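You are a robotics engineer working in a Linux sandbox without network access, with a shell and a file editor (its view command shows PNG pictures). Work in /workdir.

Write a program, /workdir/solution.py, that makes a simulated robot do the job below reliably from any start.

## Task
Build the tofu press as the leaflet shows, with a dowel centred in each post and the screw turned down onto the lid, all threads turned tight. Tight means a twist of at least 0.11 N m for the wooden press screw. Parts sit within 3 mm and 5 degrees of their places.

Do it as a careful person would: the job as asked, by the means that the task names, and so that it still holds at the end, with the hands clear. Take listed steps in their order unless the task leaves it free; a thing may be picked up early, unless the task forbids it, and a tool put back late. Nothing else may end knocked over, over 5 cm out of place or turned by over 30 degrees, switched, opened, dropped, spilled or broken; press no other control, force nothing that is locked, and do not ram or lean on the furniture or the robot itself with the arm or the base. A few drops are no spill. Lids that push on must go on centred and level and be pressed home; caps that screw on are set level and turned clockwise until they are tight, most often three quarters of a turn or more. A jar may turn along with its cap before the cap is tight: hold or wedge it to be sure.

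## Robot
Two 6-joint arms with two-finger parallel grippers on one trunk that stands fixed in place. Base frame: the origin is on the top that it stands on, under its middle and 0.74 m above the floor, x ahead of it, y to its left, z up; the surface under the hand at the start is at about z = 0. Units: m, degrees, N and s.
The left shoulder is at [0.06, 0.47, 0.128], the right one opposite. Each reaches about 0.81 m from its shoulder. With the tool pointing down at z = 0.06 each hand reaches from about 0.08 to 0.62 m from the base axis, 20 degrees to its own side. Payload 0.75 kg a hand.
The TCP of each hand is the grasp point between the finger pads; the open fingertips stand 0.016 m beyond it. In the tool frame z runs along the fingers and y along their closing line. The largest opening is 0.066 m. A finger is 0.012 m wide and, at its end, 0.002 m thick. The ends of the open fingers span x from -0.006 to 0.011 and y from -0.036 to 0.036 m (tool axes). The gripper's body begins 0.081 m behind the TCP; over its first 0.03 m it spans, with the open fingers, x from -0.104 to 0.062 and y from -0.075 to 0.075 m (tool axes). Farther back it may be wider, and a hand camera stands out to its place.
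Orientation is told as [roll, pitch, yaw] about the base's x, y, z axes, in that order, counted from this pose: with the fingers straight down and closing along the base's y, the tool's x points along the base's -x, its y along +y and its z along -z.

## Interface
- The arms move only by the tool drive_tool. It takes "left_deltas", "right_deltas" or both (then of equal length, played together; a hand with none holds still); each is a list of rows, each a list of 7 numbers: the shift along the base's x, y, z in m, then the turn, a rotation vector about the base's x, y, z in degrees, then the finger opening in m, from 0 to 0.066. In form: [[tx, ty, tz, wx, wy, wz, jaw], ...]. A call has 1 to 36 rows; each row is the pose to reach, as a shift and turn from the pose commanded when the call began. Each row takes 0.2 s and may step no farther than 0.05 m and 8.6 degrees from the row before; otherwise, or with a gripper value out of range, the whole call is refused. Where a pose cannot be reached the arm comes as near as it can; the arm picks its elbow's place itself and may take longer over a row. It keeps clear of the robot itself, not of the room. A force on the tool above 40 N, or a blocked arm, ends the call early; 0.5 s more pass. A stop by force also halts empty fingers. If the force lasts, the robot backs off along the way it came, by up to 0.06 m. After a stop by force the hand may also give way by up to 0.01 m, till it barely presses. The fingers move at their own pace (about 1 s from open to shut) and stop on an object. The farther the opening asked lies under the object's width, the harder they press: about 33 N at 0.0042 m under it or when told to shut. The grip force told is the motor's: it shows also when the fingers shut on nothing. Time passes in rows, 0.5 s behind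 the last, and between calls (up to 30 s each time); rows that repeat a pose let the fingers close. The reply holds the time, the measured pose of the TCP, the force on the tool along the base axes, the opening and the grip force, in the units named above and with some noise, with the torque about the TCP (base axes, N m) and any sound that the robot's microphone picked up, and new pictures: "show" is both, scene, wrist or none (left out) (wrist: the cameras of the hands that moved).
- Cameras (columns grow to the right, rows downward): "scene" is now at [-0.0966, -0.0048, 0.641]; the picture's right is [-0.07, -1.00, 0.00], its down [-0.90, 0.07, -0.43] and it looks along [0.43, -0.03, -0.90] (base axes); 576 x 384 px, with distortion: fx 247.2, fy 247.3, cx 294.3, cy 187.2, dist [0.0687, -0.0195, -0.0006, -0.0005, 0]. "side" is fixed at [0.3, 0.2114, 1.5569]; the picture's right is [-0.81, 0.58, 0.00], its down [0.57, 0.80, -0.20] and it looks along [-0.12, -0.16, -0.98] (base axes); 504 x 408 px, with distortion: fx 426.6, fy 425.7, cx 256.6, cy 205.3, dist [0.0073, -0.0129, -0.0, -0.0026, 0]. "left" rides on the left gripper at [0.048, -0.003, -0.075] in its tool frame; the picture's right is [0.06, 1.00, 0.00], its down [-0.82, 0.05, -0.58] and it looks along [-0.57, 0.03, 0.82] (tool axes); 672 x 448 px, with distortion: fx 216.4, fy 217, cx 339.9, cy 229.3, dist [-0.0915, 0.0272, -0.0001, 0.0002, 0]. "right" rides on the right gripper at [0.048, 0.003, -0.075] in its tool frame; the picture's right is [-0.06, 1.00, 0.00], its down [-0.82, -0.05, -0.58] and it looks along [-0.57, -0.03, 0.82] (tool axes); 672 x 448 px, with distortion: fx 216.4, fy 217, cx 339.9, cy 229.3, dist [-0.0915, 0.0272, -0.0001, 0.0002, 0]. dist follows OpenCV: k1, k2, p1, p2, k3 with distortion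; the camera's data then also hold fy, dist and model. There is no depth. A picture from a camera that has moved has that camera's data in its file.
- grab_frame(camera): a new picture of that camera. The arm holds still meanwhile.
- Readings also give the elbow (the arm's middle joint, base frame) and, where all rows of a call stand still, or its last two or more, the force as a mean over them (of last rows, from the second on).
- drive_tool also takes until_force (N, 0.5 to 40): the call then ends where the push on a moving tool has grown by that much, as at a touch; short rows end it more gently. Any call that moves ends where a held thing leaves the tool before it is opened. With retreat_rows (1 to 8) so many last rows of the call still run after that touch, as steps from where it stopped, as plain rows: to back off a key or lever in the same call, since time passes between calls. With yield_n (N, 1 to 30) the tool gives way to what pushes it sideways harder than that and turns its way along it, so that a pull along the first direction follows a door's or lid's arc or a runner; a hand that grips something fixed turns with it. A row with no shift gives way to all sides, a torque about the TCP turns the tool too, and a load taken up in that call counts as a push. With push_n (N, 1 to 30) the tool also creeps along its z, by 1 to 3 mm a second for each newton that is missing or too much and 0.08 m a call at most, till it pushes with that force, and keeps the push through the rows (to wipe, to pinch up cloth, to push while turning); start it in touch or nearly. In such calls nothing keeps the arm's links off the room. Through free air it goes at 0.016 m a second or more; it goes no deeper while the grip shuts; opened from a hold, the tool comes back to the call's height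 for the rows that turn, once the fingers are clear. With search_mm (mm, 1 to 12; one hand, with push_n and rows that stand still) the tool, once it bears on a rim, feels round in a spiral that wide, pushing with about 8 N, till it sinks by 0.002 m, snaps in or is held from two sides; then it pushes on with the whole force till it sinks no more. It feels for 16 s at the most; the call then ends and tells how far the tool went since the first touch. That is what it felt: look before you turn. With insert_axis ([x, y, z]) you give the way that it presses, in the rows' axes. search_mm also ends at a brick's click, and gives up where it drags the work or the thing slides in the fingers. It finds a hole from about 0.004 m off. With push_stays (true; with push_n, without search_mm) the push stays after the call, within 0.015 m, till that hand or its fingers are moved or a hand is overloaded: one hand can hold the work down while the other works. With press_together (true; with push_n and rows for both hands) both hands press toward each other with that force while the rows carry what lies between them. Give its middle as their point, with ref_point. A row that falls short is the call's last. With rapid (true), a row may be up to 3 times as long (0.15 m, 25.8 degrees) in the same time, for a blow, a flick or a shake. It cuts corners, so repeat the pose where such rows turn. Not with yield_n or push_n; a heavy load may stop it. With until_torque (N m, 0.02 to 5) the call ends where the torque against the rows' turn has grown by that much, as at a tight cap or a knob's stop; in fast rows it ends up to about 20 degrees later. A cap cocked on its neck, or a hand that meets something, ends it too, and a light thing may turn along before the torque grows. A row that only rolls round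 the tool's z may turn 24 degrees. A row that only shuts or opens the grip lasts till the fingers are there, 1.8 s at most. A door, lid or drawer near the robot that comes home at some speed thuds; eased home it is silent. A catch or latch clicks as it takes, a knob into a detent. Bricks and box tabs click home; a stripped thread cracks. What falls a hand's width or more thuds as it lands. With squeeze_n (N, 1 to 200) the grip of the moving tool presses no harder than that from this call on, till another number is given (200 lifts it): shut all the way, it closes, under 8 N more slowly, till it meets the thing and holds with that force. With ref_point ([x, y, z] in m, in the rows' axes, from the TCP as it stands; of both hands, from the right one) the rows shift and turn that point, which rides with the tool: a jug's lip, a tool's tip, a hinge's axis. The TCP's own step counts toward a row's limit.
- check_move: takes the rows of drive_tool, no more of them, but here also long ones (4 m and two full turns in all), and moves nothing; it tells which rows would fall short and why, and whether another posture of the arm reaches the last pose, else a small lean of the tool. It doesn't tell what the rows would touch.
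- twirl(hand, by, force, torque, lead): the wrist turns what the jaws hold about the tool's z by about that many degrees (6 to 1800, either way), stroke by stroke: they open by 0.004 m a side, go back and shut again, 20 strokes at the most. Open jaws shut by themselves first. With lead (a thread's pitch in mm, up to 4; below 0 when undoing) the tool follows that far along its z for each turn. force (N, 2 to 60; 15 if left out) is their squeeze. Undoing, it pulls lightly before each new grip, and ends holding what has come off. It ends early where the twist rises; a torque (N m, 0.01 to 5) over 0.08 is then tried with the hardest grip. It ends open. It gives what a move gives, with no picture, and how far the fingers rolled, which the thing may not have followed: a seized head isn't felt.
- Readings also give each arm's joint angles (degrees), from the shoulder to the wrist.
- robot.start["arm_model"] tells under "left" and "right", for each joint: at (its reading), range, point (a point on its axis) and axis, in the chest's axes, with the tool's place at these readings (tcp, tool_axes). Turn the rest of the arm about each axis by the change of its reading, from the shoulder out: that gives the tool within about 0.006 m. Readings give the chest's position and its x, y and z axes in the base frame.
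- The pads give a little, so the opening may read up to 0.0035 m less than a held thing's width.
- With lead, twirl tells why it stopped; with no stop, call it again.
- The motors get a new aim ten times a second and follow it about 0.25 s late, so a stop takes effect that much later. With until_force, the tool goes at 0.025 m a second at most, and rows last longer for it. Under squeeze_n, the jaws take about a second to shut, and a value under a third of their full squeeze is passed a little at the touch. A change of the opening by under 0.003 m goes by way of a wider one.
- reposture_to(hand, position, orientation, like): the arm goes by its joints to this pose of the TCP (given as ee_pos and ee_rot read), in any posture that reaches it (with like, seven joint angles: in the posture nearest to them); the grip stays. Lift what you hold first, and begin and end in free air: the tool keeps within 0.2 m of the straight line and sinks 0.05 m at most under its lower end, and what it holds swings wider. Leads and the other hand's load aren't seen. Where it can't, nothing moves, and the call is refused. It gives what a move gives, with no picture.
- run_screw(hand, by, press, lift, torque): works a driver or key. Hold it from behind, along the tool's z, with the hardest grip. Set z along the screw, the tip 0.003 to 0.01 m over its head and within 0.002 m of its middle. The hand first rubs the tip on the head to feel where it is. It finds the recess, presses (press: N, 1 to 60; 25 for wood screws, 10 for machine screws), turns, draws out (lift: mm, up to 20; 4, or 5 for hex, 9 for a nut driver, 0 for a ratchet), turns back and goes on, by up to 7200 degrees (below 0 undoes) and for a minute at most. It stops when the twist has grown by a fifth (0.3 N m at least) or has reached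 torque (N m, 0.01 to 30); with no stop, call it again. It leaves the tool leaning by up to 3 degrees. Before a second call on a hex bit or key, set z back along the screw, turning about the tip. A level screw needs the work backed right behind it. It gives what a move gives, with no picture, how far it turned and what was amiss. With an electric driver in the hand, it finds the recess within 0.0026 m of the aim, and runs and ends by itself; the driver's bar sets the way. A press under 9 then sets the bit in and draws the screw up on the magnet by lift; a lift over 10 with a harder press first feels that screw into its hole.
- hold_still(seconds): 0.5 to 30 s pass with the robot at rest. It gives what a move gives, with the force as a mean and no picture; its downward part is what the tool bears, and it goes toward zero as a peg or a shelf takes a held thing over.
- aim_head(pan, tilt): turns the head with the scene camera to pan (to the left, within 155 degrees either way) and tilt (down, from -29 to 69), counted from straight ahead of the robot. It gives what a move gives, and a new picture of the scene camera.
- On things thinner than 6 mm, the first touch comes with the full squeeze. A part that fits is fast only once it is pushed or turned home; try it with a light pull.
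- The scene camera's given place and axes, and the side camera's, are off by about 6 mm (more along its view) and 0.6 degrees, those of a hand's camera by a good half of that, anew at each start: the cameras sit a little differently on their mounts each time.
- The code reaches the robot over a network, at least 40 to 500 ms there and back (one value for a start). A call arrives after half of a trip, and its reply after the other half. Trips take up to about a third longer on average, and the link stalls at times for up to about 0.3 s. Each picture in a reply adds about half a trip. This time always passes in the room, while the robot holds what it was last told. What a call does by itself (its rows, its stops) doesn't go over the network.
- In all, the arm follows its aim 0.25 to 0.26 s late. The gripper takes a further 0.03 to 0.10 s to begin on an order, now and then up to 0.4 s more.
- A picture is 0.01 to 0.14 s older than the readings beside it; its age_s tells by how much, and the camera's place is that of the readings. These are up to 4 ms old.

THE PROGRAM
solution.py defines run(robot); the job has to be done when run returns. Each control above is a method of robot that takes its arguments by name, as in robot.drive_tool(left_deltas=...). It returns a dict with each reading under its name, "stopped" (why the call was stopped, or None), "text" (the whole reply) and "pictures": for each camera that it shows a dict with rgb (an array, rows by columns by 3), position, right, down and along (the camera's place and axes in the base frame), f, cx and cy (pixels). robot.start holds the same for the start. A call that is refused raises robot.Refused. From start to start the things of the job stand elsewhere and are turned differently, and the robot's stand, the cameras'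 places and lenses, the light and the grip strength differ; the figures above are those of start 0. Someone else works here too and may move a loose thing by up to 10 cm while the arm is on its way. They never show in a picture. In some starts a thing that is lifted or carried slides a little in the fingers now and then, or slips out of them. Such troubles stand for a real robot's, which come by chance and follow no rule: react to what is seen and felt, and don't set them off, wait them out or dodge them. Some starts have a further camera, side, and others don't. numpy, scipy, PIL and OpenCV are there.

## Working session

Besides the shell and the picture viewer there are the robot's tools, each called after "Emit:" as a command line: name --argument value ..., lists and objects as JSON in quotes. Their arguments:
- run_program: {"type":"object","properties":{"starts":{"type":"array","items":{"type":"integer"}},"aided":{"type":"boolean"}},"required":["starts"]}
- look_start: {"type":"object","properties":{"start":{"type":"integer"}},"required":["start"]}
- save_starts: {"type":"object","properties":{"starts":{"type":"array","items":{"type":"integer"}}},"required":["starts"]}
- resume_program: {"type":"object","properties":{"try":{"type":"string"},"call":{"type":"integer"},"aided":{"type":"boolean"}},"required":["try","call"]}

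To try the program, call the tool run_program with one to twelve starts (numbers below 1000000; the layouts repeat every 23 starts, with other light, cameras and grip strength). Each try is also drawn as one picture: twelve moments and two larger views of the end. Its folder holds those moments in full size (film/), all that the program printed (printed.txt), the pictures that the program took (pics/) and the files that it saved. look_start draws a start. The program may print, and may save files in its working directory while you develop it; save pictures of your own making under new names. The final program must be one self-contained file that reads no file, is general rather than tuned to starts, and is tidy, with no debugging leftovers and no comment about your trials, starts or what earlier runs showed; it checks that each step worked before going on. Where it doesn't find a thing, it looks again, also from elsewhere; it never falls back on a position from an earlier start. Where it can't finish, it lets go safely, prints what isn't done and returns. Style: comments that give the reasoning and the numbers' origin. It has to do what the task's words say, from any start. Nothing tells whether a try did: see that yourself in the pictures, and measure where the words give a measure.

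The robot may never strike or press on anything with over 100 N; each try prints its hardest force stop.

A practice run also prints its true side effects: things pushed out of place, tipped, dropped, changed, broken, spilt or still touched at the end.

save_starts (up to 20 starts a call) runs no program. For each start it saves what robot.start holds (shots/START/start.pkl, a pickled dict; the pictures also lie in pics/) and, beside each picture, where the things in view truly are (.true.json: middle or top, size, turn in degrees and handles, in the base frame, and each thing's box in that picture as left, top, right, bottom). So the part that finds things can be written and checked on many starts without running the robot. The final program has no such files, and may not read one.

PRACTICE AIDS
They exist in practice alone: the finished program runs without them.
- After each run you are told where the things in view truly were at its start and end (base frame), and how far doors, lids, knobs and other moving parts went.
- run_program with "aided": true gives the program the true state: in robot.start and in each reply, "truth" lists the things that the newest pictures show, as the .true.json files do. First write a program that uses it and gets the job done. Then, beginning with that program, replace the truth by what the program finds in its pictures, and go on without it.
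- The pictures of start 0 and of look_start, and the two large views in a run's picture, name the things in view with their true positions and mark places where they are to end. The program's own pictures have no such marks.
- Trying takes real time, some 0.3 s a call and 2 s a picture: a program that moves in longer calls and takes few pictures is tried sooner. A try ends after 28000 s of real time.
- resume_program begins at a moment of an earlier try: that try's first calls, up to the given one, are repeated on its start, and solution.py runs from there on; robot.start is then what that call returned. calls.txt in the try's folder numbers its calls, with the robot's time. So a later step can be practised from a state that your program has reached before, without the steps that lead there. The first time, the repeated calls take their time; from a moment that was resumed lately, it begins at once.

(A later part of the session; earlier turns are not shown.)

```bash
cd /workdir && cat dev/p9_*.py
```

```text
# ---------------------------------------------------------------- building the press

class Step:
    """One kind of part in the leaflet's order. Lengths are given in mm and kept in m.

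    `places` are its poses in the base's frame, and `anchors` its points that meet the parts before it. It touches
    those when it still has `mouth` to go, and is brought in from `lead_in`. Along its own axes, `sway` is how far it is
    moved to and fro to find the opening, and `limits` how far from its place it may seem before it is fitted anew:
    3 mm where the press itself holds it closer than the cameras can tell, else a camera's error less.
    The first push ends `short` of its place.
    """

    def __init__(self, name, places, anchors, mouth, lead_in, sway, limits, short=0):
        self.name, self.mouth, self.lead_in, self.short = name, mouth * 1e-3, lead_in * 1e-3, short * 1e-3
        # A round part may be turned about its own axis, so only that axis has to point the right way.
        self.axes = {"dowel": [1], "screw": [2]}.get(name, [0, 1, 2])
        self.anchors, self.sway, self.limits = (np.array(values) * 1e-3 for values in (anchors, sway, limits))
        self.places = [pose(np.array(place[:3]) * 1e-3, place[3] * DEG * Z) for place in places]

    def misfit(self, place, seat):
        """How far a part is from its place; 1 is at the limit."""
        off = inv(place) @ seat
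        return max(*np.abs(off[:3, 3]) / self.limits, *(norm((off - np.eye(4))[:3, k]) / (4 * DEG) for k in self.axes))


STEPS = [Step("long side", [(0, -45.05, 45, 0), (0, 45.05, 45, 0)], [(-70, 0, -32), (70, 0, -32)],
              mouth=5, lead_in=30, sway=(0, 2.5, 0), limits=(3, 3, 2)),
         Step("short side", [(-60, 0, 47.5, 90), (60, 0, 47.5, 90)], [(-45, 0, 20), (45, 0, 20)],
              mouth=27.3, lead_in=60, sway=(0, 2.5, 0), limits=(3, 3, 2)),
         Step("lid", [(0, 0, 57.5, 0)], [(-60, 0, 10), (60, 0, 10), (0, -45, 10), (0, 45, 10)],
              mouth=55, lead_in=80, sway=(2.5, 2, 0), limits=(1.8, 1.8, 2)),
         Step("post", [(-111.8, 0, 68.2, 0), (111.8, 0, 68.2, 0)], [(0, -20, -55), (0, 20, -55)],
              mouth=31.2, lead_in=45, sway=(0, 0, 2.5), limits=(1.8, 3, 3)),
         Step("beam", [(0, 0, 115.2, 0)], [(-112, 0, 30), (112, 0, 30)],
              mouth=50, lead_in=72, sway=(3.5, 0, 0), limits=(3, 3, 2.2)),
         # Held by its end, a dowel goes in only so far before the fingers meet the post.
         Step("dowel", [(-112, 0, 127.7, 0), (112, 0, 127.7, 0)], [(0, -10, 0), (0, 10, 0)],
              mouth=47, lead_in=62, sway=(2.5, 0, 0), limits=(3.5, 1.5, 3.5), short=20),
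         Step("screw", [(0, 0, 134, 0)], [(0, 0, -10)],
              mouth=35.2, lead_in=46, sway=(2, 0, 0), limits=(3, 3, 3), short=31.2)]
STEP = {step.name: step for step in STEPS}
# The screw sinks 8 mm a turn (measured). It is turned till the twist has grown by well over the 0.11 N m asked for.
PITCH, TIGHT = 0.008, 0.18


def zone_around(T, margin):
    """The room that the press needs, with its posts on their way in, and a margin in mm."""
    return Body(T, block_shape(((-170 - margin, 170 + margin), (-95 - margin, 95 + margin), (-20, 200))))


class Builder(Worker):
    """Fits the parts, one after the other."""

    def __init__(self, robot):
        super().__init__(robot)
        self.tight, self.idle_twists = False, []

    def way_in(self, step, place):
        """The direction in the room in which a part goes home."""
        if step.name == "post":
            return -np.sign(place[0, 3]) * self.base.T[:3, 0]
        return (self.base.T @ place)[:3, 1] if step.name == "dowel" else -self.base.T[:3, 2]

    def goal(self, step, place, back=0.0):
        """The pose in the room of a part that has `back` to go, suited to the parts that it meets as they really sit.

        Those have play, so the nearer it is to home, the more it draws them to where they belong.
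        """
        T, mates = self.base.T @ place, [self.base] + [part for part in self.fitted() if part.name != step.name]
        points, moves = apply(T, step.anchors), []
        for point in points:
            mate = min(mates, key=lambda body: depth_in(body.shape, apply(inv(body.T), point)).min())
            moves.append(apply(mate.T @ inv(self.base.T @ mate.place), point) - point)
        spokes = points - points.mean(0)
        twist = np.cross(spokes, moves)[:, 2].sum() / ((spokes[:, :2] ** 2).sum() + 1e-5)
        share = 1 if step.name in ("dowel", "screw") else np.clip(1.2 * back / step.mouth, 0, 1)
        return shifted(nudged(T, np.r_[np.mean(moves, 0), 0, 0, twist] * share), -self.way_in(step, place) * back)

    def free_places(self, step):
        """The places of a step that no part has yet, each in every way round that a part can sit there."""
        taken = [part.place for part in self.fitted() if part.name == step.name]
        return [place @ pose(rot=by * DEG * Z) for place in step.places for by in range(0, 360, 60 if step.name == "screw" else 180)
                if all(norm(gap(other, place)[:3]) > 0.01 for other in taken)]

    def paths(self, step):
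        """For each free place: the place and the poses on the way into it."""
        end = step.short * (step.name != "screw")
        return [(place, [shifted(self.goal(step, place, step.lead_in), 0.004 * Z), self.goal(step, place, end)])
                for place in self.free_places(step)]

    def sway(self, arm, point, twists):
        """Moves a held point to and fro with the waist and the wrist; shoulder and elbow would stick and jump."""
        tools = arm.tool_at(arm.aim + np.vstack([np.zeros(6), 1e-5 * np.eye(6)]))
        frames = tools @ pose(apply(inv(arm.tool), point))
        slope = np.array([gap(T, frames[0]) for T in frames[1:]]).T / 1e-5
        weight = np.diag(1 / spread(0.1, (0.8, 0.8, 0.1)) ** 2)
        stiff = np.diag(1 / (np.array([5, 0.01, 0.01, 5, 5, 5]) * DEG) ** 2)
        steps = np.linalg.solve(slope.T @ weight @ slope + stiff, slope.T @ weight @ np.transpose(twists)).T
        arm.follow(arm.aim + steps, pressing=True)

    def insert(self, arm, step, place, eyes, short):
        """Brings the held part to its mouth by sight and presses it in by stages, swaying it where it sticks."""
        part = arm.held

        def left():
            """How far the end of the part that is farthest from home still has to go."""
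            self.measure(arm, *eyes)
            rest = (apply(self.goal(step, place), step.anchors) - apply(part.T, step.anchors)) @ self.way_in(step, place)
            log("  off", mm(gap(inv(self.goal(step, place, rest.max())) @ part.T, np.eye(4))), round(rest.max() * 1e3, 1), truth(self, part), arm.width)  #DBG
            return rest.max()

        def press_to(back):
            self.steer(arm, self.goal(step, place, back), 0.003)
            for size in (0, 1, 1.6):
                if size:
                    log("   sway", size)  #DBG
                    sizes = np.sin(np.arange(1, 25) * math.pi / 4) * np.linspace(0.4, 1, 24) * size
                    self.sway(arm, part.T[:3, 3], sizes[:, None] * np.r_[part.T[:3, :3] @ step.sway, 0, 0, 0])
                if left() < max(back + 0.003, short + 0.0025):
                    return True
            return False

        rest = left()
        for attempt in range(4):
            if attempt or rest > step.mouth - 0.004:
                self.steer(arm, self.goal(step, place, step.mouth + 0.007))
                rest = left()
                arm.home_in(self.goal(step, place, step.mouth + 0.004) @ inv(part.grip))
            stops = [back for back in step.mouth - np.array([0.006, 0.016, 0.034]) if short + 0.003 < back < rest - 0.003]
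            if all(press_to(back) for back in stops + [short - 0.0015 * (step.name != "dowel")]):
                break
        else:
            raise Trouble(f"the {part.name} doesn't find its way in")
        for _ in range(3):
            if not short and step.misfit(self.goal(step, place), part.T) > 0.6:
                arm.home_in(self.goal(step, place) @ inv(part.grip))
                left()

    def stroke(self, arm, rest):
        """Turns the held screw as far as the wrist goes. Returns whether it has got tight.

        It goes fast till 3 mm above the lid, and from there in short steps with a look at the twist after each.
        """
        end = HIGHEST[5] - 4 * DEG
        arm.wind(np.clip((rest - 0.003) / PITCH * 2 * math.pi, 0, end - arm.aim[5]), 7 * DEG, PITCH, until_torque=0.3)
        log("   fast", round(rest * 1e3, 1), round(arm.q[5] / DEG), round(arm.twist, 3), round(arm.tool[2, 3] * 1e3, 1), arm.width)  #DBG
        if rest > 0.004:
            self.idle_twists += [self.twist(arm)]
        idle, rise = np.median(self.idle_twists or [0.06]), 0
        while arm.aim[5] < end - 6 * DEG:
            try:
                arm.wind((2 if rise > TIGHT / 3 else 6) * DEG, 2 * DEG, PITCH, until_torque=TIGHT)
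            except Trouble:
                self.check_hold(arm)
            rise = arm.twist - idle
            log("   slow", round(arm.command[5] / DEG, 1), round(arm.q[5] / DEG, 1), round(rise, 3), round(arm.tool[2, 3] * 1e3, 1), screw_truth(arm))  #DBG
            if rise > TIGHT and self.twist(arm) - idle > TIGHT:
                overdo(self, arm, idle)  #DBG
                return True
        return False

    def twist(self, arm):
        """The mean of some readings, as a single one is off by about 0.03 N m."""
        twists = [arm.twist]
        for _ in range(3):
            arm.read(self.robot.hold_still(seconds=0.5))
            twists.append(arm.twist)
        log("   twists", np.round(twists, 3).tolist())  #DBG
        return np.mean(twists)

    def tighten(self, arm, step, place, eyes):
        """Turns the screw down stroke by stroke, and sees after each how far it has sunk."""
        part = arm.held
        for _ in range(10):
            rest = (part.T - self.goal(step, place))[2, 3]
            if rest > step.mouth - 0.005:
                # Until its thread has taken, the screw needs a light push: the arm gives about 1 N for each mm.
                self.steer(arm, self.goal(step, place, rest - 0.003) @ pose(rot=yaw_of(inv(self.base.T @ place) @ part.T) * Z))
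            tight = self.stroke(arm, rest)
            self.check_hold(arm)
            if tight:
                if (part.T - self.goal(step, place))[2, 3] > 0.005:
                    raise Trouble("the screw is stuck before it reaches the lid")
                self.tight = True
                return
            self.release(arm, leave=False)
            upright, ways = pose(part.T[:3, 3], yaw_of(part.T) * Z), [way for way in part.grasps if way.firm]
            grasp = ways[arm.wound_back([upright @ way.T for way in ways])]
            arm.swing([np.r_[arm.q[:5], arm.joints_for(upright @ grasp.T)[5]]])
            self.inspect(part, arm, *eyes)
            arm.home_in(shifted(upright, part.T[:3, 3] - upright[:3, 3]) @ grasp.T)
            self.shut_on(part, arm, grasp)
            part.seat = None
        raise Trouble("the screw doesn't get tight")

    def release(self, arm, leave=True):
        """Lets go of a part that sits in the press."""
        part = arm.held
        part.has_sat, part.seat = True, inv(self.base.T) @ arm.tool @ part.grip
        self.let_go(arm, leave)

    def fit(self, step, place, arm):
        """Fits the held part into its place, lets go, and looks at how it sits."""
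        part = arm.held
        part.place, short = place, 0 if part.has_sat else step.short
        poses = [part.T, self.goal(step, place, short), self.goal(step, place, step.mouth)]
        if step.name == "screw":
            poses = [self.goal(step, place) @ pose(rot=by * DEG * Z) for by in range(0, 360, 30)] + poses
        eyes = self.watch(arm, part, part.grip, poses)
        if not (step.name == "screw" and part.has_sat):
            self.insert(arm, step, place, eyes, short)
        if step.name == "screw":
            part.has_sat = True
            self.tighten(arm, step, place, eyes)
        self.release(arm)
        self.inspect(part, arm, *eyes)
        self.park(self.other(arm), arm)

    def refit(self, step, part):
        """Takes hold of a part where it sits in the press, and fits it anew."""
        ways, home = [way for way in part.grasps if way.firm], self.goal(step, part.place)
        if step.name == "screw":
            home = shifted(part.T, (home - part.T)[:3, 3])
        ratings = [self.rate(arm, ways, [home, part.T], part) + self.rate(arm, ways, [home], part) - [way.cost for way in ways]
                   for arm in self.arms]
        hand, way = np.unravel_index(np.argmax(ratings), np.shape(ratings))
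        part.refits += 1
        log("REFIT", part.name, hand, np.max(ratings), ways[way].T[:3, 3] * 1e3)  #DBG
        if np.max(ratings) > -np.inf:
            arm = self.arms[hand]
            self.take_hold(part, arm, ways[way], lambda: self.inspect(part, arm))
            part.seat = None
            self.fit(step, part.place, arm)

    def move_aside(self, part, paths):
        plan = self.stopover(part, paths)
        if plan is None:
            raise Trouble(f"the {part.name} can't be taken where it lies")
        _, part, arm, grasp, path = plan
        log("ASIDE", part.name, arm.name, part.T[:3, 3] * 1e3, part.T[2, :3], path[-1][:3, 3] * 1e3, path[-1][2, :3])  #DBG
        self.pick(part, arm, grasp)
        self.set_down(arm, path[-1])
        self.park()

    def inside(self, zone):
        """The loose parts that reach into a zone."""
        return [part for part in self.loose() if part.T is not None and distance(carried(part.shape, part.T[None]), 0.0, [zone])[0] < 0]

    def bring_base(self):
        """One move towards having the base at the site, with nothing near it. Returns whether it is there."""
        site = self.choose_site()
        self.kept_free = [zone_around(site, 20)]
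        crowding, off = self.inside(self.kept_free[0]), gap(site, self.base.T)
        there = norm(off[:2]) < 0.014 and abs(math.sin(off[5])) < 0.08
        if not there:
            ways = list(itertools.islice(self.base_ways(site), 8))
            if not ways:
                raise Trouble("the base has no way to where both arms reach it")
            parts = [part for part in self.loose() if part.T is not None]
            poses = min(ways, key=lambda poses: len(self.in_the_way(poses, parts, 0.012)))
            crowding = self.in_the_way(poses, parts, 0.012) + crowding
            self.kept_free += [Body(T, self.base.shape) for T in poses[::3]]
        if crowding:
            actual, self.base.T = self.base.T, site
            paths = [path for _, path in self.paths(STEP[crowding[0].name])]
            self.base.T = actual
            self.move_aside(crowding[0], paths)
        elif not there:
            plan = self.drag_plan(poses)
            if plan is None:
                raise Trouble("no hand can take the base")
            self.drag(*plan)
            log("DRAGGED", plan[0].name, mm(gap(self.base.T, plan[2][-1])))  #DBG
            self.park()
        return there and not crowding

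    def advance(self, step):
        """One move towards having a part of this kind in its place."""
        self.kept_free, crowding = [zone_around(self.base.T, 20)], self.inside(zone_around(self.base.T, 0))
        parts = crowding[:1] or [part for part in self.kinds[step.name] if part.seat is None and part.T is not None]
        if not parts:
            raise Trouble(f"a {step.name} isn't found")
        ways = self.paths(STEP[parts[0].name])
        plan = parts[0].name == step.name and self.direct(parts, [path for _, path in ways])
        if not plan:
            return self.move_aside(parts[0], [path for _, path in ways])
        _, part, arm, grasp, path = plan
        place = next(place for place, each in ways if each is path)
        if step.name == "screw":
            place, path = ways[arm.wound_back([each[0] @ grasp.T for _, each in ways])]
        log("PLAN", part.name, arm.name, round(plan[0], 2), "cost", grasp.cost, place[:3, 3] * 1e3)  #DBG
        self.pick(part, arm, grasp)
        self.carry(arm, path[0])
        mark(self, "carried", step, place, arm)  #DBG
        self.fit(step, place, arm)

    def misfit(self, part):
        step = STEP[part.name]
        return step.misfit(inv(self.base.T) @ self.goal(step, part.place), part.seat)

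    def adopt(self):
        """Counts a loose part that is found on its way into a place as sitting there, to be pushed home."""
        for part in self.loose():
            step = STEP[part.name]
            for place in self.free_places(step) if part.T is not None else ():
                rest = (self.goal(step, place) - part.T)[:3, 3] @ self.way_in(step, place)
                off = gap(self.goal(step, place, rest), part.T)
                tilt = max(norm((self.base.T @ place - part.T)[:3, k]) for k in step.axes)
                if -0.003 < rest < step.mouth - 0.001 and norm(off[:3]) < 0.005 and tilt < 10 * DEG:
                    part.place, part.seat, part.has_sat = place, inv(self.base.T) @ part.T, True
                    log("ADOPT", part.name, rest)  #DBG
                    break

    def move(self):
        """Does the next thing that the leaflet calls for."""
        if not self.fitted() and not self.bring_base():
            return
        for rank, step in enumerate(STEPS):
            parts = self.kinds[step.name]
            # A part with later ones around it is seen less well, and is taken again only if it is clearly off.
            limit = 1.6 if any(STEP[part.name] in STEPS[rank + 1:] for part in self.fitted()) else 1
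            for part in parts:
                if part.seat is not None and part.refits < 4 and (step.name == "screw" or self.misfit(part) > limit):
                    return self.refit(step, part)
            if any(part.seat is None for part in parts):
                return self.advance(step)
        raise Trouble("the screw can't be turned")

    def empty(self, arm):
        """Gets rid of a held part: one that sits in the press stays there, another is drawn out and set down."""
        part = arm.held
        self.check_hold(arm)
        if part.has_sat:
            return self.release(arm)
        if part.place is not None:
            self.steer(arm, self.goal(STEP[part.name], part.place, STEP[part.name].lead_in))
        self.put_away(arm)

    def recover(self):
        """Brings both hands, empty, to their resting places, whatever goes wrong on the way."""
        def attempt(action, *arguments):
            try:
                action(*arguments)
            except (Trouble, self.robot.Refused) as trouble:
                print("while clearing up:", trouble)

        for arm in sorted(self.arms, key=lambda arm: arm.held is not None):
            for action in (self.empty, self.lower):
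                if arm.held:
                    attempt(action, arm)
            attempt(self.withdraw, arm)
            attempt(self.park, arm)
            arm.resync()

    def build(self):
        """Builds the press. After any trouble it clears up, looks at everything again and goes on from what it sees."""
        troubles, moves = 0, 0
        for arm in self.arms:
            arm.resync()
        while not self.tight and troubles < 12 and moves < 70:
            try:
                self.survey()
                self.adopt()
                while not self.tight and moves < 70:
                    moves += 1
                    mark(self, "move")  #DBG
                    self.move()
            except (Trouble, self.robot.Refused) as trouble:
                troubles += 1
                print("trouble:", trouble)
                mark(self, "trouble")  #DBG
                if self.tried:
                    # The grasp may have been to blame, so next time another one is liked a little better.
                    self.tried.cost += 0.25
                self.recover()
        self.report()

    def report(self):
        undone = [f"a {part.name} isn't in its place" for part in self.parts if part.seat is None or self.misfit(part) > 1.7]
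        undone += ["the screw isn't tight"] * (not self.tight)
        print("Not done: " + "; ".join(undone) if undone else "The press is built and its screw is tight.")


def run(robot):
    Builder(robot).build()
```

```bash
cd /workdir && cat dev/p4_*.py dev/p5_*.py
```

```text
# ---------------------------------------------------------------- the arms

# Link lengths and the bend of the upper arm, worked out from robot.start["arm_model"].
UPPER, FORE, WRIST, CRANK = 0.30594, 0.3, 0.1997, math.atan2(0.06, 0.3)
FLANGE = np.array([[0, 0, 1.0], [0, 1, 0], [-1, 0, 0]])
DOWN = np.diag([-1.0, 1, -1])
# The joint ranges, less room for the friction lead; the wrist stays bent, away from its singular pose.
LOWEST = np.array([-150, -75, 28, -150, 12, -168]) * DEG
HIGHEST = np.array([150, 65, 168, 150, 121, 168]) * DEG
OPEN = 0.066


def spin(axis, angles):
    """Rotation matrices about one of the base's axes, for an array of angles."""
    K, angles = skew(axis), np.asarray(angles)[..., None, None]
    return np.eye(3) + np.sin(angles) * K + (1 - np.cos(angles)) * (K @ K)


def forward(shoulder, q):
    """The tool's pose, the elbow and the wrist for joint angles (any leading dimensions)."""
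    waist = spin(Z, q[..., 0])
    elbow = shoulder + UPPER * (waist @ spin(Y, q[..., 1] + CRANK))[..., 2]
    fore = waist @ spin(Y, q[..., 1] + q[..., 2] - math.pi / 2)
    wrist = elbow + FORE * fore[..., 0]
    T = np.zeros(q.shape[:-1] + (4, 4))
    T[..., :3, :3] = fore @ spin(X, q[..., 3]) @ spin(Y, q[..., 4]) @ spin(X, q[..., 5]) @ FLANGE
    T[..., :3, 3], T[..., 3, 3] = wrist + WRIST * T[..., :3, 2], 1
    return T, elbow, wrist


def inverse(shoulder, T):
    """The joint angles, elbow up. Beyond reach the arm comes out straight, which is outside the range above."""
    w = T[..., :3, 3] - WRIST * T[..., :3, 2] - shoulder
    d = np.linalg.norm(w, axis=-1)
    rise = np.arccos(np.clip((UPPER ** 2 + d * d - FORE ** 2) / (2 * UPPER * d), -1, 1))
    bend = np.arccos(np.clip((d * d - UPPER ** 2 - FORE ** 2) / (2 * UPPER * FORE), -1, 1))
    waist = np.arctan2(w[..., 1], w[..., 0])
    lean = np.arctan2(np.hypot(w[..., 0], w[..., 1]), w[..., 2]) - rise - CRANK
    fore = spin(Z, waist) @ spin(Y, lean + bend + CRANK - math.pi / 2)
    M = np.swapaxes(fore, -1, -2) @ T[..., :3, :3] @ FLANGE.T
    return np.stack([waist, lean, bend + CRANK, np.arctan2(M[..., 1, 0], -M[..., 2, 0]),
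                     np.arccos(np.clip(M[..., 0, 0], -1, 1)), np.arctan2(M[..., 0, 1], M[..., 0, 2])], -1)


def leeway(q):
    """How far the joint that is nearest to the end of its range is from it."""
    return np.minimum(q - LOWEST, HIGHEST - q).min(-1)


def moments(q):
    """The weight's moments about the joints in N m, with about 0.9 kg each in upper arm, forearm and hand."""
    q = q * [0, 1, 1, 1, 1, 1]
    T, elbow, wrist = forward(np.zeros(3), q)
    hand = 0.09 * T[..., :3, 2]
    fore = (wrist - elbow) / FORE
    twist = np.cross(hand, -Z)
    about_elbow = 1.5 * (wrist - elbow)[..., 0] + hand[..., 0]
    pitch_axis = np.cross(fore, hand) / (np.linalg.norm(np.cross(fore, hand), axis=-1, keepdims=True) + 1e-9)
    return 9 * np.stack([0 * about_elbow, about_elbow + 2.5 * elbow[..., 0], about_elbow, (twist * fore).sum(-1),
                         (twist * pitch_axis).sum(-1), 0 * about_elbow], -1)


# How far the joints are from their readings: a fixed offset (degrees) and a sag (degrees per N m of weight).
OFFSET_SPREAD = np.array([1, 0.8, 0.8, 2.5, 2, 2.5]) * DEG
USUAL_SAG = np.array([0, -0.05, -0.02, -0.15, -0.2, 0]) * DEG
SAG_SPREAD = np.array([0.001, 0.06, 0.15, 0.4, 0.5, 0.001]) * DEG


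class Numbers:
    """Six numbers that a fit may change, together with what is believed of them beforehand."""

    def __init__(self, usual, deviations):
        self.body, self.usual, self.values, self.weight = self, usual, usual.copy(), np.diag(1 / deviations ** 2)

    def nudge(self, change):
        self.values = self.values + change

    def miss(self):
        return self.values - self.usual, [(self, np.eye(6))]


class Trouble(Exception):
    """Something didn't go as planned."""


def eased(count):
    """Fractions of a move for its rows: it starts and ends at half speed, so the joints don't overshoot."""
    speeds = np.ones(count + 2)
    speeds[[0, -1]], speeds[-2] = 0.4, 0.7
    return np.cumsum(speeds) / speeds.sum()


def between(A, B, fractions):
    twist = gap(B, A)
    return np.array([nudged(A, twist * f) for f in fractions])


class Arm:
    """One arm. Joint angles are the ones read at the motors; poses are where the tool truly is, as far as known."""

    # Friction holds each joint this far behind its command, whichever way it goes (measured, degrees).
    LAG = np.array([0.1, 0.35, 0.35, 0.18, 0.25, 0.25]) * DEG
    # Weight makes a joint rest this far below its command, per N m.
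    DROOP = 0.13 * DEG

    def __init__(self, robot, name):
        self.robot, self.name, self.side = robot, name, 1 if name == "left" else -1
        self.shoulder = np.array([0.0598, 0.47 * self.side, 0.1281])
        self.offsets, self.sag = Numbers(np.zeros(6), OFFSET_SPREAD), Numbers(USUAL_SAG, SAG_SPREAD)
        self.jaw, self.held, self.grasp, self.view = OPEN, None, None, None
        self.white, self.bias = np.zeros(2), np.zeros(6)
        self.read(robot.start)
        self.command = self.aim = self.q
        self.mount = inv(forward(self.shoulder, self.q)[0]) @ View(robot.start["pictures"][name]).T

    def read(self, reply):
        rot = Rotation.from_euler("xyz", reply[self.name + "_ee_rot"], degrees=True).as_matrix() @ DOWN
        self.q = inverse(self.shoulder, pose(reply[self.name + "_ee_pos"], rot))
        self.width = reply[self.name + "_gripper_width"]
        # The torque against a clockwise roll. Only the last joint's friction shows in it.
        self.twist = -rot[:, 2] @ reply[self.name + "_wrist_torque"]

    def true_joints(self, q):
        return q + self.offsets.values + self.sag.values * moments(q)

    def tool_at(self, q):
        return forward(self.shoulder, self.true_joints(q))[0]

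    @property
    def tool(self):
        return self.tool_at(self.q)

    def joints_for(self, T):
        wanted = inverse(self.shoulder, T) - self.offsets.values
        return wanted - self.sag.values * moments(wanted - self.sag.values * moments(wanted))

    def look(self):
        self.view = HandView(self, self.robot.grab_frame(camera=self.name)["pictures"][self.name])
        return self.view

    def send(self, commands, **stops):
        """Drives through commanded joint angles, one row each, or more where a step is longer than a row may be."""
        rows = [self.command]
        for command in commands:
            last = rows[-1]
            step = gap(forward(self.shoulder, command)[0], forward(self.shoulder, last)[0])
            count = math.ceil(max(norm(step[:3]) / 0.044, norm(step[3:]) / (7.4 * DEG), 1))
            rows += [last + (command - last) * (k + 1) / count for k in range(count)]
        # 22 rows can't add up to half a turn, beyond which a rotation vector would flip.
        for first in range(1, len(rows), 22):
            start, poses = forward(self.shoulder, self.command)[0], forward(self.shoulder, np.array(rows[first:first + 22]))[0]
            deltas = [[*(gap(T, start) / [1, 1, 1, DEG, DEG, DEG]).tolist(), float(self.jaw)] for T in poses]
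            reply = self.robot.drive_tool(**{self.name + "_deltas": deltas}, **stops)
            self.read(reply)
            self.command = rows[first + len(poses) - 1]
            if reply["stopped"] or "out of reach" in reply["text"]:
                # The robot then takes where the tool is for its command.
                self.command = self.aim = self.q
                raise Trouble(f"the {self.name} hand stopped: {reply['stopped'] or 'out of reach'}")

    def follow(self, path, pressing=False, **stops):
        """Moves along joint angles, leading each joint by as much as its weight and friction hold it back.

        While pressing, the path goes on from where the last one aimed, not from where the work holds the hand.
        """
        before, commands = self.aim if pressing else self.q, []
        lead = self.command - before + self.DROOP * moments(before)
        for q, load in zip(path, moments(path)):
            band = self.LAG + [0, 0.045 * DEG, 0, 0, 0, 0] * np.abs(load)
            way, most = np.sign(q - before) * (np.abs(q - before) > 0.03 * DEG), 1.3 * band + 0.25 * DEG
            # A joint that is already pulled harder keeps its lead, so that repeated tries add up.
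            lead = np.where(way == 0, np.clip(lead, -most, most), way * np.clip(way * lead, 0.85 * band, most))
            before = np.where(way == 0, before, q)
            commands.append(q - self.DROOP * load + lead)
        self.aim = path[-1]
        self.send(commands, **stops)

    def path_to(self, T, pace=0.012, start=None):
        """Joint angles along a straight line, `pace` metres (and a degree for each 3 mm of that) apart."""
        start = self.tool if start is None else start
        twist = gap(T, start)
        count = int(max(norm(twist[:3]), norm(twist[3:]) * 0.17) / pace)
        return self.joints_for(between(start, T, eased(count) if count else [1.0]))

    def line(self, T, pace=0.012, pressing=False):
        path = self.path_to(T, pace, self.tool_at(self.aim) if pressing else None)
        if leeway(path).min() < -4 * DEG or np.abs(np.diff(np.vstack([self.q, path]), axis=0)).max() > 25 * DEG:
            raise Trouble(f"the {self.name} arm can't go straight to where it should")
        self.follow(path, pressing)

    def home_in(self, T):
        """Goes to a pose again and again, since friction leaves each move a millimetre or two off."""
        for k in range(4):
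            self.line(T, 0.006)
            miss = gap(T, self.tool)
            log("   home", mm(miss))  #DBG
            if norm(miss[:3]) + 0.05 * norm(miss[3:]) < 0.001 + 0.0003 * k:
                break

    def wind(self, by, pace, pitch, **stops):
        """Rolls the upright hand clockwise by `pace` a row, sinking along a thread's pitch."""
        start, angles = self.tool_at(self.aim), np.linspace(0, by, 1 + math.ceil(by / pace))[1:]
        poses = [shifted(start, -pitch * angle / (2 * math.pi) * Z) @ pose(rot=angle * Z) for angle in angles]
        if poses:
            self.follow(self.joints_for(np.array(poses)), True, **stops)

    def wound_back(self, poses):
        """Which of the poses leaves the last joint the most room to roll clockwise."""
        return int(np.argmin((self.joints_for(np.array(poses))[:, 5] - LOWEST[5] - 4 * DEG) % (2 * math.pi)))

    def swing(self, corners):
        """Goes by the joints through a few postures."""
        path, last = [], self.q
        for q in corners:
            poses = self.tool_at(np.linspace(last, q, 8))
            steps = np.array([gap(B, A) for A, B in zip(poses, poses[1:])])
            count = np.maximum(np.linalg.norm(steps[:, :3], axis=1) / 0.034, np.linalg.norm(steps[:, 3:], axis=1) / (6 * DEG))
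            path += list(last + (q - last) * eased(math.ceil(count.sum()))[:, None])
            last = q
        self.follow(np.array(path))

    def relax(self):
        """Takes the load off the joints, so that the hand doesn't jump when it lets go."""
        self.aim = self.q
        self.send([self.q - self.DROOP * moments(self.q)])

    def grip(self, opening):
        self.jaw = min(opening, OPEN)
        self.send([self.command] * 2)

    def resync(self):
        """Rows count from the commanded pose, which no reading tells; going to the pose just read makes it known."""
        T = forward(self.shoulder, self.q)[0]
        angles = Rotation.from_matrix(T[:3, :3] @ DOWN).as_euler("xyz", degrees=True)
        self.command = self.aim = self.q
        try:
            self.read(self.robot.reposture_to(hand=self.name, position=T[:3, 3].tolist(), orientation=angles.tolist()))
        except self.robot.Refused:
            self.command = self.q - self.DROOP * moments(self.q)


# ---------------------------------------------------------------- the hands' cameras

class HandView(View):
    """A picture from a hand, with the joint angles and the opening at which it was taken."""

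    def __init__(self, arm, picture):
        super().__init__(picture)
        # Fits of the base from all sides show the lens to differ from its data sheet by this many pixels.
        self.centre += (-0.4, -2.0)
        self.focal -= (1.7, 1.2)
        self.arm, self.q, self.width = arm, arm.q.copy(), arm.width
        self.place()

    def place(self):
        self.T = self.arm.tool_at(self.q) @ self.arm.mount
        mask = np.zeros(self.hidden.shape, np.uint8)
        for k, hull in itertools.product((-1, 1), FINGER_HULLS):
            corners = (np.array(hull) * 1e-3 + [0, self.width / 2, 0]) * [1, k, 1]
            a, b = np.triu_indices(len(corners), 1)
            points = (corners[a] + np.linspace(0, 1, 12)[:, None, None] * (corners[b] - corners[a])).reshape(-1, 3)
            pixels = self.project(apply(self.T @ inv(self.arm.mount), points))[0]
            cv2.fillConvexPoly(mask, cv2.convexHull(np.clip(pixels, -3000, 3000).astype(np.int32)), 1)
        mask[-8:] = 1
        self.hidden = cv2.dilate(mask, np.ones((7, 7))) > 0


class Link:
    """Ties a hand's camera to where its arm's model puts it. What the model leaves out is about 1 mm and 0.2 degrees."""

    def __init__(self, view, slack=1.0):
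        self.body, self.weight = view, np.diag(1 / (slack * spread(1.2, 0.22)) ** 2)

    def miss(self):
        view, arm = self.body, self.body.arm
        joints = arm.true_joints(view.q) + np.vstack([np.zeros(6), 1e-5 * np.eye(6)])
        poses = forward(arm.shoulder, joints)[0] @ arm.mount
        slope = np.array([gap(T, poses[0]) for T in poses[1:]]).T / 1e-5
        return gap(view.T, poses[0]), [(view, np.eye(6)), (arm.offsets, -slope), (arm.sag, -slope * moments(view.q))]


def find_mount(arm, views):
    """Where the camera sits on its hand, from the fingers' edges in its pictures. Returns how well they fit."""
    bare = []
    for view in views:
        bare.append(copy.copy(view))
        bare[-1].T, bare[-1].hidden = np.eye(4), np.zeros_like(view.hidden)
    shape, told, best = fingers_shape(views[0].width), inv(arm.mount), (0, None)
    # The mount is told to within about 3 mm, which is some 10 px at the fingers, so the fit starts from all sides.
    for shift in sorted(itertools.product((0, -0.004, 0.004), repeat=3), key=norm):
        fingers = Body(shifted(told, shift), shape)
        fit = Fit(bare, [fingers], [Tie(fingers, None, told, spread(3, 0.3))], reaches=(24, 12, 6, 3, 2))
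        best = max(best, (fit.support(fingers)[0], fingers.T), key=lambda pair: pair[0])
        if best[0] > 0.94:
            break
    if best[0] > 0.6:
        arm.mount = inv(best[1])
    return best[0]


def chroma(rgb):
    """Two numbers for the hue that don't depend on the brightness: log(red / green) and log(green / blue)."""
    logs = np.log(cv2.GaussianBlur(rgb.astype(np.float32), (0, 0), 0.8) + 4)
    return logs[..., :2] - logs[..., 1:], logs.max(2)


def table_colour(views):
    """The bare table's hue: blue boards lie to one side of it and wood to the other, so it is the median."""
    spots = np.mgrid[0.1:0.46:0.01, -0.5:0.5:0.01, 0:1].reshape(3, -1).T
    hues = []
    for view in views:
        pixels, seen = view.project(spots)
        hue, light = (view.at(layer, pixels) for layer in chroma(view.rgb))
        seen &= ~view.at(view.hidden, pixels)
        hues.append(hue[seen & (light > np.percentile(light[seen], 90) - 0.7)] if seen.any() else hue[:0])
    return np.median(np.vstack(hues), axis=0)


def base_in_view(view, base):
    """The base's pose as this one camera sees it, however far its arm is from being calibrated, or None."""
    cell, grid = 0.005, np.mgrid[-0.1:0.7:0.005, -0.4:0.4:0.005, 0.04:0.041].reshape(3, -1).T
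    pixels, seen = view.project(grid)
    seen &= ~view.at(view.hidden, pixels)
    hue = view.at(chroma(view.rgb)[0], pixels) - view.arm.white
    wood = (np.where((hue[:, 0] > 0.08) & (hue.sum(1) > 0.2), 1, -1) * seen).reshape(160, 160).astype(np.float32)
    u, v = np.mgrid[-35:36, -35:36] * cell
    guesses = []
    for yaw in np.arange(0, 180, 6) * DEG:
        c, s = math.cos(yaw), math.sin(yaw)
        beyond = np.maximum(np.abs(c * u + s * v) - 0.13, np.abs(c * v - s * u) - 0.085)
        score = cv2.filter2D(wood, -1, ((beyond < 0) * 2.0 - (beyond < 0.025)).astype(np.float32),
                             borderType=cv2.BORDER_CONSTANT)
        guesses.append((score.max(), pose(grid[score.argmax()] - 0.02 * Z, yaw * Z)))
    for guess in [base.T] * (base.T is not None) + [T for _, T in sorted(guesses, key=lambda pair: -pair[0])[:3]]:
        for reaches in ((16, 8, 4, 2), (8, 4, 2)):
            body = Body(guess, base.shape)
            support, count = Fit([view], [body], [Tie(body, None, guess, spread(20, 4))], reaches=reaches).support(body)
            if support > 0.78 and count > (150 if base.T is None else 100):
                return body.T
    return None


def resting(body, height):
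    """The belief that a part stands upright with its middle at this height."""
    return Tie(body, None, pose([*body.T[:2, 3], height], yaw_of(body.T) * Z), spread((30, 30, 0.3), (0.05, 0.05, 10)))


def calibrate(arms, views, base):
    """Finds the base, and each arm's joint offsets and sag, which make all cameras agree on its place.

    Returns the pictures that show the base well; with fewer than two from an arm, that arm is not calibrated.
    """
    sights = []
    for arm in arms:
        tries = ((base_in_view(view, base), view) for view in views if view.arm is arm)
        sights += itertools.islice((sight for sight in tries if sight[0] is not None), 4)
    if not sights:
        return []
    middle = np.median([T[:3, 3] for T, _ in sights], axis=0)
    base.T = pose([*middle[:2], 0.02], yaw_of(sights[0][0]) * Z)
    good = []
    for T, view in sights:
        T = T @ pose(rot=Z * math.pi * (T[:3, 0] @ base.T[:3, 0] < 0))
        # No camera is more than 8 degrees from its reading; more would be a wrong fit.
        if norm(gap(T, base.T)[3:]) < 14 * DEG and norm(gap(T, base.T)[:3]) < 0.08:
            view.T = base.T @ inv(T) @ view.T
            good.append(view)
    settings = [numbers for arm in arms for numbers in (arm.offsets, arm.sag)]
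    Fit(good, [base], settings + [Link(view) for view in good] + [resting(base, 0.02)], reaches=(3, 2))
    for view in views:
        view.place()
    fit = Fit(views, [base], settings + [Link(view) for view in views] + [resting(base, 0.02)], reaches=(6, 3, 2))
    return [view for view in views if fit.support(base, view)[0] > 0.7 and fit.support(base, view)[1] > 80]
```

```bash
cd /workdir && cat dev/p1_*.py dev/p3_*.py
```

```text
import copy
import itertools
import math

import cv2
import numpy as np
from scipy import ndimage
from scipy.spatial import cKDTree
from scipy.spatial.transform import Rotation

cv2.setNumThreads(1)
DEG = math.pi / 180
X, Y, Z = np.eye(3)


# ---------------------------------------------------------------- poses
# A pose is a 4 x 4 matrix; a twist is [shift, rotation vector] in m and rad.

def turn(vector):
    return cv2.Rodrigues(np.asarray(vector, float))[0]


def turn_of(matrix):
    return Rotation.from_matrix(matrix).as_rotvec()


def pose(place=(0, 0, 0), rot=(0, 0, 0)):
    """A pose from a place and either a rotation vector or a rotation matrix."""
    out = np.eye(4)
    out[:3, :3] = turn(rot) if np.ndim(rot) == 1 else rot
    out[:3, 3] = place
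    return out


def inv(T):
    return pose(-T[:3, :3].T @ T[:3, 3], T[:3, :3].T)


def apply(T, points):
    return np.asarray(points, float) @ T[:3, :3].T + T[:3, 3]


def shifted(T, shift):
    return pose(T[:3, 3] + shift, T[:3, :3])


def nudged(T, twist):
    """T shifted, and turned about its own origin, along the outer frame's axes."""
    return pose(T[:3, 3] + twist[:3], turn(twist[3:]) @ T[:3, :3])


def gap(A, B):
    """The twist that nudges B onto A."""
    return np.r_[A[:3, 3] - B[:3, 3], turn_of(A[:3, :3] @ B[:3, :3].T)]


def skew(v):
    return np.array([[0, -v[2], v[1]], [v[2], 0, -v[0]], [-v[1], v[0], 0]])


def norm(v):
    return float(np.linalg.norm(v))


def unit(v):
    return np.asarray(v, float) / (norm(v) + 1e-12)


def yaw_of(T):
    return math.atan2(T[1, 0], T[0, 0])


def spread(mm, degrees):
    """Six standard deviations from millimetres and degrees (one value or three each)."""
    return np.r_[np.broadcast_to(mm, 3) * 1e-3, np.broadcast_to(degrees, 3) * DEG]


# ---------------------------------------------------------------- shapes

def rectangle(half_u, half_v, u=0.0, v=0.0):
    return [(u - half_u, v - half_v), (u + half_u, v - half_v), (u + half_u, v + half_v), (u - half_u, v + half_v)]


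def circle(radius, u=0.0, v=0.0, corners=20):
    return [(u + radius * math.cos(a), v + radius * math.sin(a)) for a in np.arange(corners) * 2 * math.pi / corners]


def mirrored(half):
    """A closed outline from its right half, given from bottom to top."""
    return list(half) + [(-u, v) for u, v in half[::-1]]


class Shape:
    """A part as the cameras see it (points on its edges) and as a solid (boxes). Given in mm, kept in m."""

    SPACING = 3.5
    # How far a round part stands out from its boxes, in m.
    ROUND = 0.0
    PLANES = {"z": np.eye(3), "y": np.array([X, Z, -Y]), "x": np.array([Y, Z, X])}

    def __init__(self):
        self.lines, self.solids = [], []

    def outline(self, corners, axis, level, side, hole=False):
        """The rim of a face that looks along +axis or -axis (side); the corners run anticlockwise."""
        frame = self.PLANES[axis]
        for a, b in zip(corners, corners[1:] + corners[:1]):
            out = unit([b[1] - a[1], a[0] - b[0], 0]) * (-1 if hole else 1)
            face = np.array([0, 0, side]) @ frame
            self.lines.append((np.r_[a, level] @ frame, np.r_[b, level] @ frame, face,
                               face if hole else out @ frame, False))

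    def walls(self, corners, axis, low, high, hole=False, smooth=False):
        """The upright edges of a prism. On a round one only those that make its silhouette count."""
        frame = self.PLANES[axis]
        for a, b, c in zip(corners[-1:] + corners[:-1], corners, corners[1:] + corners[:1]):
            n1, n2 = (unit([q[1] - p[1], p[0] - q[0], 0]) @ frame * (-1 if hole else 1) for p, q in ((a, b), (b, c)))
            self.lines.append((np.r_[b, low] @ frame, np.r_[b, high] @ frame, n1, n2, smooth or n1 @ n2 > 0.9))

    def prism(self, corners, axis, low, high, smooth=False):
        self.outline(corners, axis, high, 1)
        self.outline(corners, axis, low, -1)
        self.walls(corners, axis, low, high, smooth=smooth)

    def bevel(self, corners, low, high, scale):
        """A bevel along z up to a smaller top. Its lower rim is too blunt to show, but in the silhouette."""
        for a, b in zip(corners, np.roll(corners, -1, 0)):
            out = unit([b[1] - a[1], a[0] - b[0], 0])
            slope = unit(out * (high - low) + Z * (1 - scale) * norm(a))
            self.lines += [(np.r_[a, low], np.r_[b, low], out, slope, True),
                           (np.r_[a * scale, high], np.r_[b * scale, high], Z, slope, False)]

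    def box(self, x, y, z, colour):
        self.solids.append((x, y, z, colour))

    def finish(self, *stances):
        """Stances are the turns from upright, in degrees about x and y, in which the part can also lie."""
        self.stances = [np.array([*tip, 0]) * DEG for tip in ((0, 0),) + stances]
        rows = []
        for a, b, n1, n2, smooth in self.lines:
            count = max(1, round(norm(b - a) / self.SPACING))
            rows += [np.r_[(a + (b - a) * (k + 0.5) / count) * 1e-3, unit(b - a), n1, n2, smooth] for k in range(count)]
        rows = np.array(rows)
        self.points, self.tangents, self.normal_a, self.normal_b = (rows[:, k:k + 3] for k in (0, 3, 6, 9))
        self.smooth, self.size = rows[:, 12] > 0, np.abs(self.points).max(0)
        spans = np.array([s[:3] for s in self.solids], float) * 1e-3
        self.centres, self.halves = spans.mean(2), np.abs(spans[..., 1] - spans[..., 0]) / 2
        # Points on the edges and faces that stand for the part when it is carried past other things.
        faces = [centre + half * spot for centre, half in zip(self.centres, self.halves)
                 for spot in itertools.product(*(np.linspace(-1, 1, 2 + int(h / 0.008)) for h in np.minimum(half, 0.15)))
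                 if np.abs(spot).max() == 1]
        skin = np.vstack([self.points, faces])
        self.skin = skin[np.unique(np.rint(skin / 0.009), axis=0, return_index=True)[1]]
        self.low, self.high = (self.centres - self.halves).min(0), (self.centres + self.halves).max(0)
        self.bulk = np.average(self.centres, axis=0, weights=self.halves.prod(1))
        self.colours = np.array([s[3] for s in self.solids])
        return self


# ---------------------------------------------------------------- fitting shapes to pictures

class Body:
    """Something with a pose that a fit may change: a part, a pair of fingers or a camera."""

    def __init__(self, T, shape=None):
        self.T, self.shape = T, shape

    def nudge(self, change):
        self.T = nudged(self.T, change)


class View(Body):
    """A picture with its camera; the pose's axes are the picture's right, its down and its line of sight."""

    def __init__(self, picture):
        axes = np.array([picture["right"], picture["down"], picture["along"]], float).T
        super().__init__(pose(picture["position"], Rotation.from_matrix(axes).as_matrix()))
        self.rgb = np.ascontiguousarray(picture["rgb"][..., :3])
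        self.focal = np.array([picture["f"], picture.get("fy", picture["f"])], float)
        self.centre = np.array([picture["cx"], picture["cy"]], float)
        self.dist = np.asarray(picture.get("dist", np.zeros(5)), float)
        self.size = np.array(self.rgb.shape[1::-1])
        self.hidden, self.screens = np.zeros(self.rgb.shape[:2], bool), []

    def project(self, points, slopes=False):
        """Pixels of points in the room and whether they are in the picture; also d(pixel)/d(point) if asked."""
        local = (points - self.T[:3, 3]) @ self.T[:3, :3]
        depth = np.maximum(local[..., 2], 1e-3)
        x, y = local[..., 0] / depth, local[..., 1] / depth
        k1, k2, p1, p2, k3 = self.dist
        # The lens polynomial folds back far outside the picture, so it is held constant there.
        r2 = np.minimum(x * x + y * y, 4.0 if k2 > 0 else 2.2)
        gain = 1 + r2 * (k1 + r2 * (k2 + r2 * k3))
        pixels = np.stack([x * gain + 2 * p1 * x * y + p2 * (r2 + 2 * x * x),
                           y * gain + 2 * p2 * x * y + p1 * (r2 + 2 * y * y)], -1) * self.focal + self.centre
        inside = (local[..., 2] > 0.015) & (pixels > 3).all(-1) & (pixels < self.size - 4).all(-1)
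        if not slopes:
            return pixels, inside
        rise = 2 * (k1 + 2 * k2 * r2)
        a, b, c = gain + rise * x * x, rise * x * y, gain + rise * y * y
        slope = np.stack([np.stack([a, b, -a * x - b * y], -1), np.stack([b, c, -b * x - c * y], -1)], -2)
        return pixels, inside, slope * self.focal[:, None] / depth[..., None, None] @ self.T[:3, :3].T

    def rays(self, pixels):
        matrix = np.array([[self.focal[0], 0, self.centre[0]], [0, self.focal[1], self.centre[1]], [0, 0, 1]])
        flat = cv2.undistortPoints(np.asarray(pixels, float).reshape(-1, 1, 2), matrix, self.dist)[:, 0]
        return np.c_[flat, np.ones(len(flat))] @ self.T[:3, :3].T

    def at(self, layer, pixels):
        """A per-pixel layer read at the nearest pixels."""
        u, v = (np.clip(pixels[..., k] + 0.5, 0, self.size[k] - 1).astype(int) for k in (0, 1))
        return layer[v, u]

    def sees(self, points, owner, bodies, margin=0.0012):
        """Which of the owner's points are in the picture with no other solid before them."""
        pixels, seen = self.project(points)
        seen &= ~self.at(self.hidden, pixels)
        for body in [*bodies, *self.screens]:
            index = np.flatnonzero(seen)
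            if len(index):
                seen[index] = ~blocked(self.T[:3, 3], points[index], body, -0.0004 if body is owner else margin)
        return seen


def blocked(eye, points, body, margin):
    """Which lines from the eye to the points pass through the body's boxes, grown by the margin."""
    start = (apply(inv(body.T), eye) - body.shape.centres).astype(np.float32)
    way = ((points - eye) @ body.T[:3, :3]).astype(np.float32)
    half = (body.shape.halves + margin).astype(np.float32)
    enter, leave = 0.0, 1.0
    for k in range(3):
        rate = 1 / (way[:, k, None] + 1e-9)
        t1, t2 = (-half[:, k] - start[:, k]) * rate, (half[:, k] - start[:, k]) * rate
        enter, leave = np.maximum(enter, np.minimum(t1, t2)), np.minimum(leave, np.maximum(t1, t2))
    return (enter < leave).any(1)


class Edges:
    """A body's edge points that one view should show, with the steps in colour found across each of them."""

    def __init__(self, view, body, bodies, reach):
        self.view, self.body = view, body
        shape, R = body.shape, body.T[:3, :3]
        sight = apply(inv(body.T), view.T[:3, 3]) - shape.points
        sight /= np.linalg.norm(sight, axis=1, keepdims=True)
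        a, b = (sight * shape.normal_a).sum(1), (sight * shape.normal_b).sum(1)
        rim = a * b < 0
        index = np.flatnonzero(np.where(shape.smooth, rim, np.maximum(a, b) > 0.03))
        index = index[view.sees(apply(body.T, shape.points[index]), body, bodies)]
        pixels, _, slope = view.project(apply(body.T, shape.points[index]), True)
        along = (slope @ (shape.tangents[index] @ R.T)[..., None])[..., 0]
        length = np.linalg.norm(along, axis=1)
        along /= length[:, None] + 1e-9
        self.index, self.pixels, self.rim = index, pixels, rim[index]
        self.normals = along[:, ::-1] * [1, -1]
        # Points closer than 3 px share their pixels and count for less.
        self.share = np.minimum(length * shape.SPACING * 1e-3 / 3, 1)
        if len(index) == 0:
            self.offsets = self.strength = np.zeros((0, 1))
            return
        steps = np.arange(-reach - 2, reach + 3)
        grid = (pixels[:, None] + steps[:, None] * self.normals[:, None]).astype(np.float32)
        profile = sum(cv2.remap(view.rgb, grid + (k * along[:, None]).astype(np.float32), None, cv2.INTER_LINEAR,
                                borderMode=cv2.BORDER_REPLICATE).astype(np.float32) for k in (-1.5, -0.5, 0.5, 1.5)) / 4
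        step = (profile[:, 2:] - profile[:, :-2]) / 2
        grey = step.mean(2)
        # Grain and shade change mostly the brightness, so a change of hue weighs more.
        size = np.sqrt(grey ** 2 + 2 * ((step - grey[..., None]) ** 2).sum(2))
        left, mid, right = size[:, :-2], size[:, 1:-1], size[:, 2:]
        peak = (mid > left) & (mid >= right) & ~view.at(view.hidden, grid[:, 2:-2])
        self.offsets = steps[2:-2] + np.clip((left - right) / (2 * (left - 2 * mid + right) - 1e-6), -0.5, 0.5)
        # A step of 5 % of the brightness per pixel is a sure edge; grain and noise stay under half of that.
        contrast = mid / (profile[:, 2:-2].mean(2) + 30) / 0.05
        self.strength = peak * contrast ** 3 / (1 + contrast ** 3)

    def match(self, blur):
        """Each point's distance in pixels to the steps near it, its weight, and the distance's slope in the room."""
        points = apply(self.body.T, self.body.shape.points[self.index])
        pixels, _, slope = self.view.project(points, True)
        apart = self.offsets - ((pixels - self.pixels) * self.normals).sum(1)[:, None]
        odds = self.strength * np.exp(-0.5 * (apart / blur) ** 2)
        total = odds.sum(1)
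        return ((odds * apart).sum(1) / (total + 1e-9), self.share * total / (total + 0.15),
                (self.normals[:, None] @ slope)[:, 0], points)

    def information(self, origin):
        """How much these points would tell of a twist about the origin, were they all found to within a pixel."""
        _, _, slope, points = self.match(1)
        slope = np.c_[slope, np.cross(points - origin, slope)]
        return slope.T @ (self.share[:, None] * slope)

    def support(self, blur=0.9):
        """The share of the points that lie on an edge, and how many points there are."""
        count = self.share.sum()
        return (self.match(blur)[1].sum() * 1.15 / count if count else 0.0), count


class Tie:
    """A belief that a body has the pose T in another's frame (None: the room), with deviations along that frame."""

    def __init__(self, body, parent, T, deviations):
        self.body, self.parent, self.T = body, parent, T
        self.weight = np.diag(1 / deviations ** 2) if np.ndim(deviations) == 1 else np.linalg.inv(deviations)

    def miss(self):
        frame = np.eye(4) if self.parent is None else self.parent.T
        own = np.kron(np.eye(2), frame[:3, :3].T)
        other = -own
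        other[:3, 3:] = frame[:3, :3].T @ skew(self.body.T[:3, 3] - frame[:3, 3])
        return gap(inv(frame) @ self.body.T, self.T), [(self.body, own), (self.parent, other)]


class Fit:
    """Moves the tied bodies and cameras until the bodies' edges lie on the pictures' edges (Gauss-Newton).

    The search across each edge narrows from round to round; `others` only hide things.
    """

    def __init__(self, views, bodies, ties, others=(), reaches=(8, 4, 2)):
        self.ties, self.free = ties, list(dict.fromkeys(tie.body for tie in ties))
        self.slot = {body: slice(6 * k, 6 * k + 6) for k, body in enumerate(self.free)}
        solids = list(bodies) + list(others)
        for reach in reaches:
            self.edges = [Edges(view, body, solids, reach) for view in views for body in bodies
                          if view in self.slot or body in self.slot]
            self.edges = [edges for edges in self.edges if len(edges.index)]
            for blur in reach * np.array([0.6, 0.45, 0.35, 0.35]):
                self.step(max(blur, 0.8))

    def step(self, blur):
        size = 6 * len(self.free)
        normal, pull = np.zeros((size, size)), np.zeros(size)

        def add(terms, weigh, wanted):
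            terms = [(self.slot[body], slope) for body, slope in terms if body in self.slot]
            for rows, slope in terms:
                weighted = weigh(slope).T
                pull[rows] += weighted @ wanted
                for columns, other in terms:
                    normal[rows, columns] += weighted @ other

        for edges in self.edges:
            apart, weight, slope, points = edges.match(blur)
            # Neighbouring points err alike, hence a deviation well above a single step's.
            weight = weight[:, None] / (0.6 + 0.5 * blur) ** 2
            add([(body, sign * np.c_[slope, np.cross(points - body.T[:3, 3], slope)])
                 for body, sign in ((edges.body, 1), (edges.view, -1))], lambda s: weight * s, apart)
        for tie in self.ties:
            miss, terms = tie.miss()
            add(terms, lambda s: tie.weight @ s, -miss)
        self.covariance = np.linalg.inv(normal)
        change = self.covariance @ pull
        for body in self.free:
            body.nudge(change[self.slot[body]])

    def support(self, body=None, view=None):
        pairs = [edges.support() for edges in self.edges if body in (None, edges.body) and view in (None, edges.view)]
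        count = sum(n for _, n in pairs)
        return sum(share * n for share, n in pairs) / max(count, 1e-9), count

    def weakest(self, body):
        """The support for the body's place along the direction in which it has the least: a part slid along
        its length keeps its long edges on the picture's, but not its ends."""
        found, wanted = 1e-3 * np.eye(3), 1e-3 * np.eye(3)
        for edges in self.edges:
            if body in (None, edges.body):
                _, weight, slope, _ = edges.match(0.9)
                slope /= np.linalg.norm(slope, axis=1, keepdims=True)
                found += 1.15 * slope.T @ (weight[:, None] * slope)
                wanted += slope.T @ (edges.share[:, None] * slope)
        return float(np.linalg.eigvals(np.linalg.solve(wanted, found)).real.min())

    def quality(self, body=None):
        """From 0 to 1: how well a body's edges lie on the pictures', marked down where only few are in sight."""
        support, count = self.support(body)
        return (support + self.weakest(body)) / 2 * count / (count + 10) if count else 0.0

    def doubt(self, body, parent=None):
        """The covariance of a body's pose in another's frame."""
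        slope = np.zeros((6, len(self.covariance)))
        for each, part in Tie(body, parent, np.eye(4), np.ones(6)).miss()[1]:
            if each in self.slot:
                slope[:, self.slot[each]] = part
        return slope @ self.covariance @ slope.T
```

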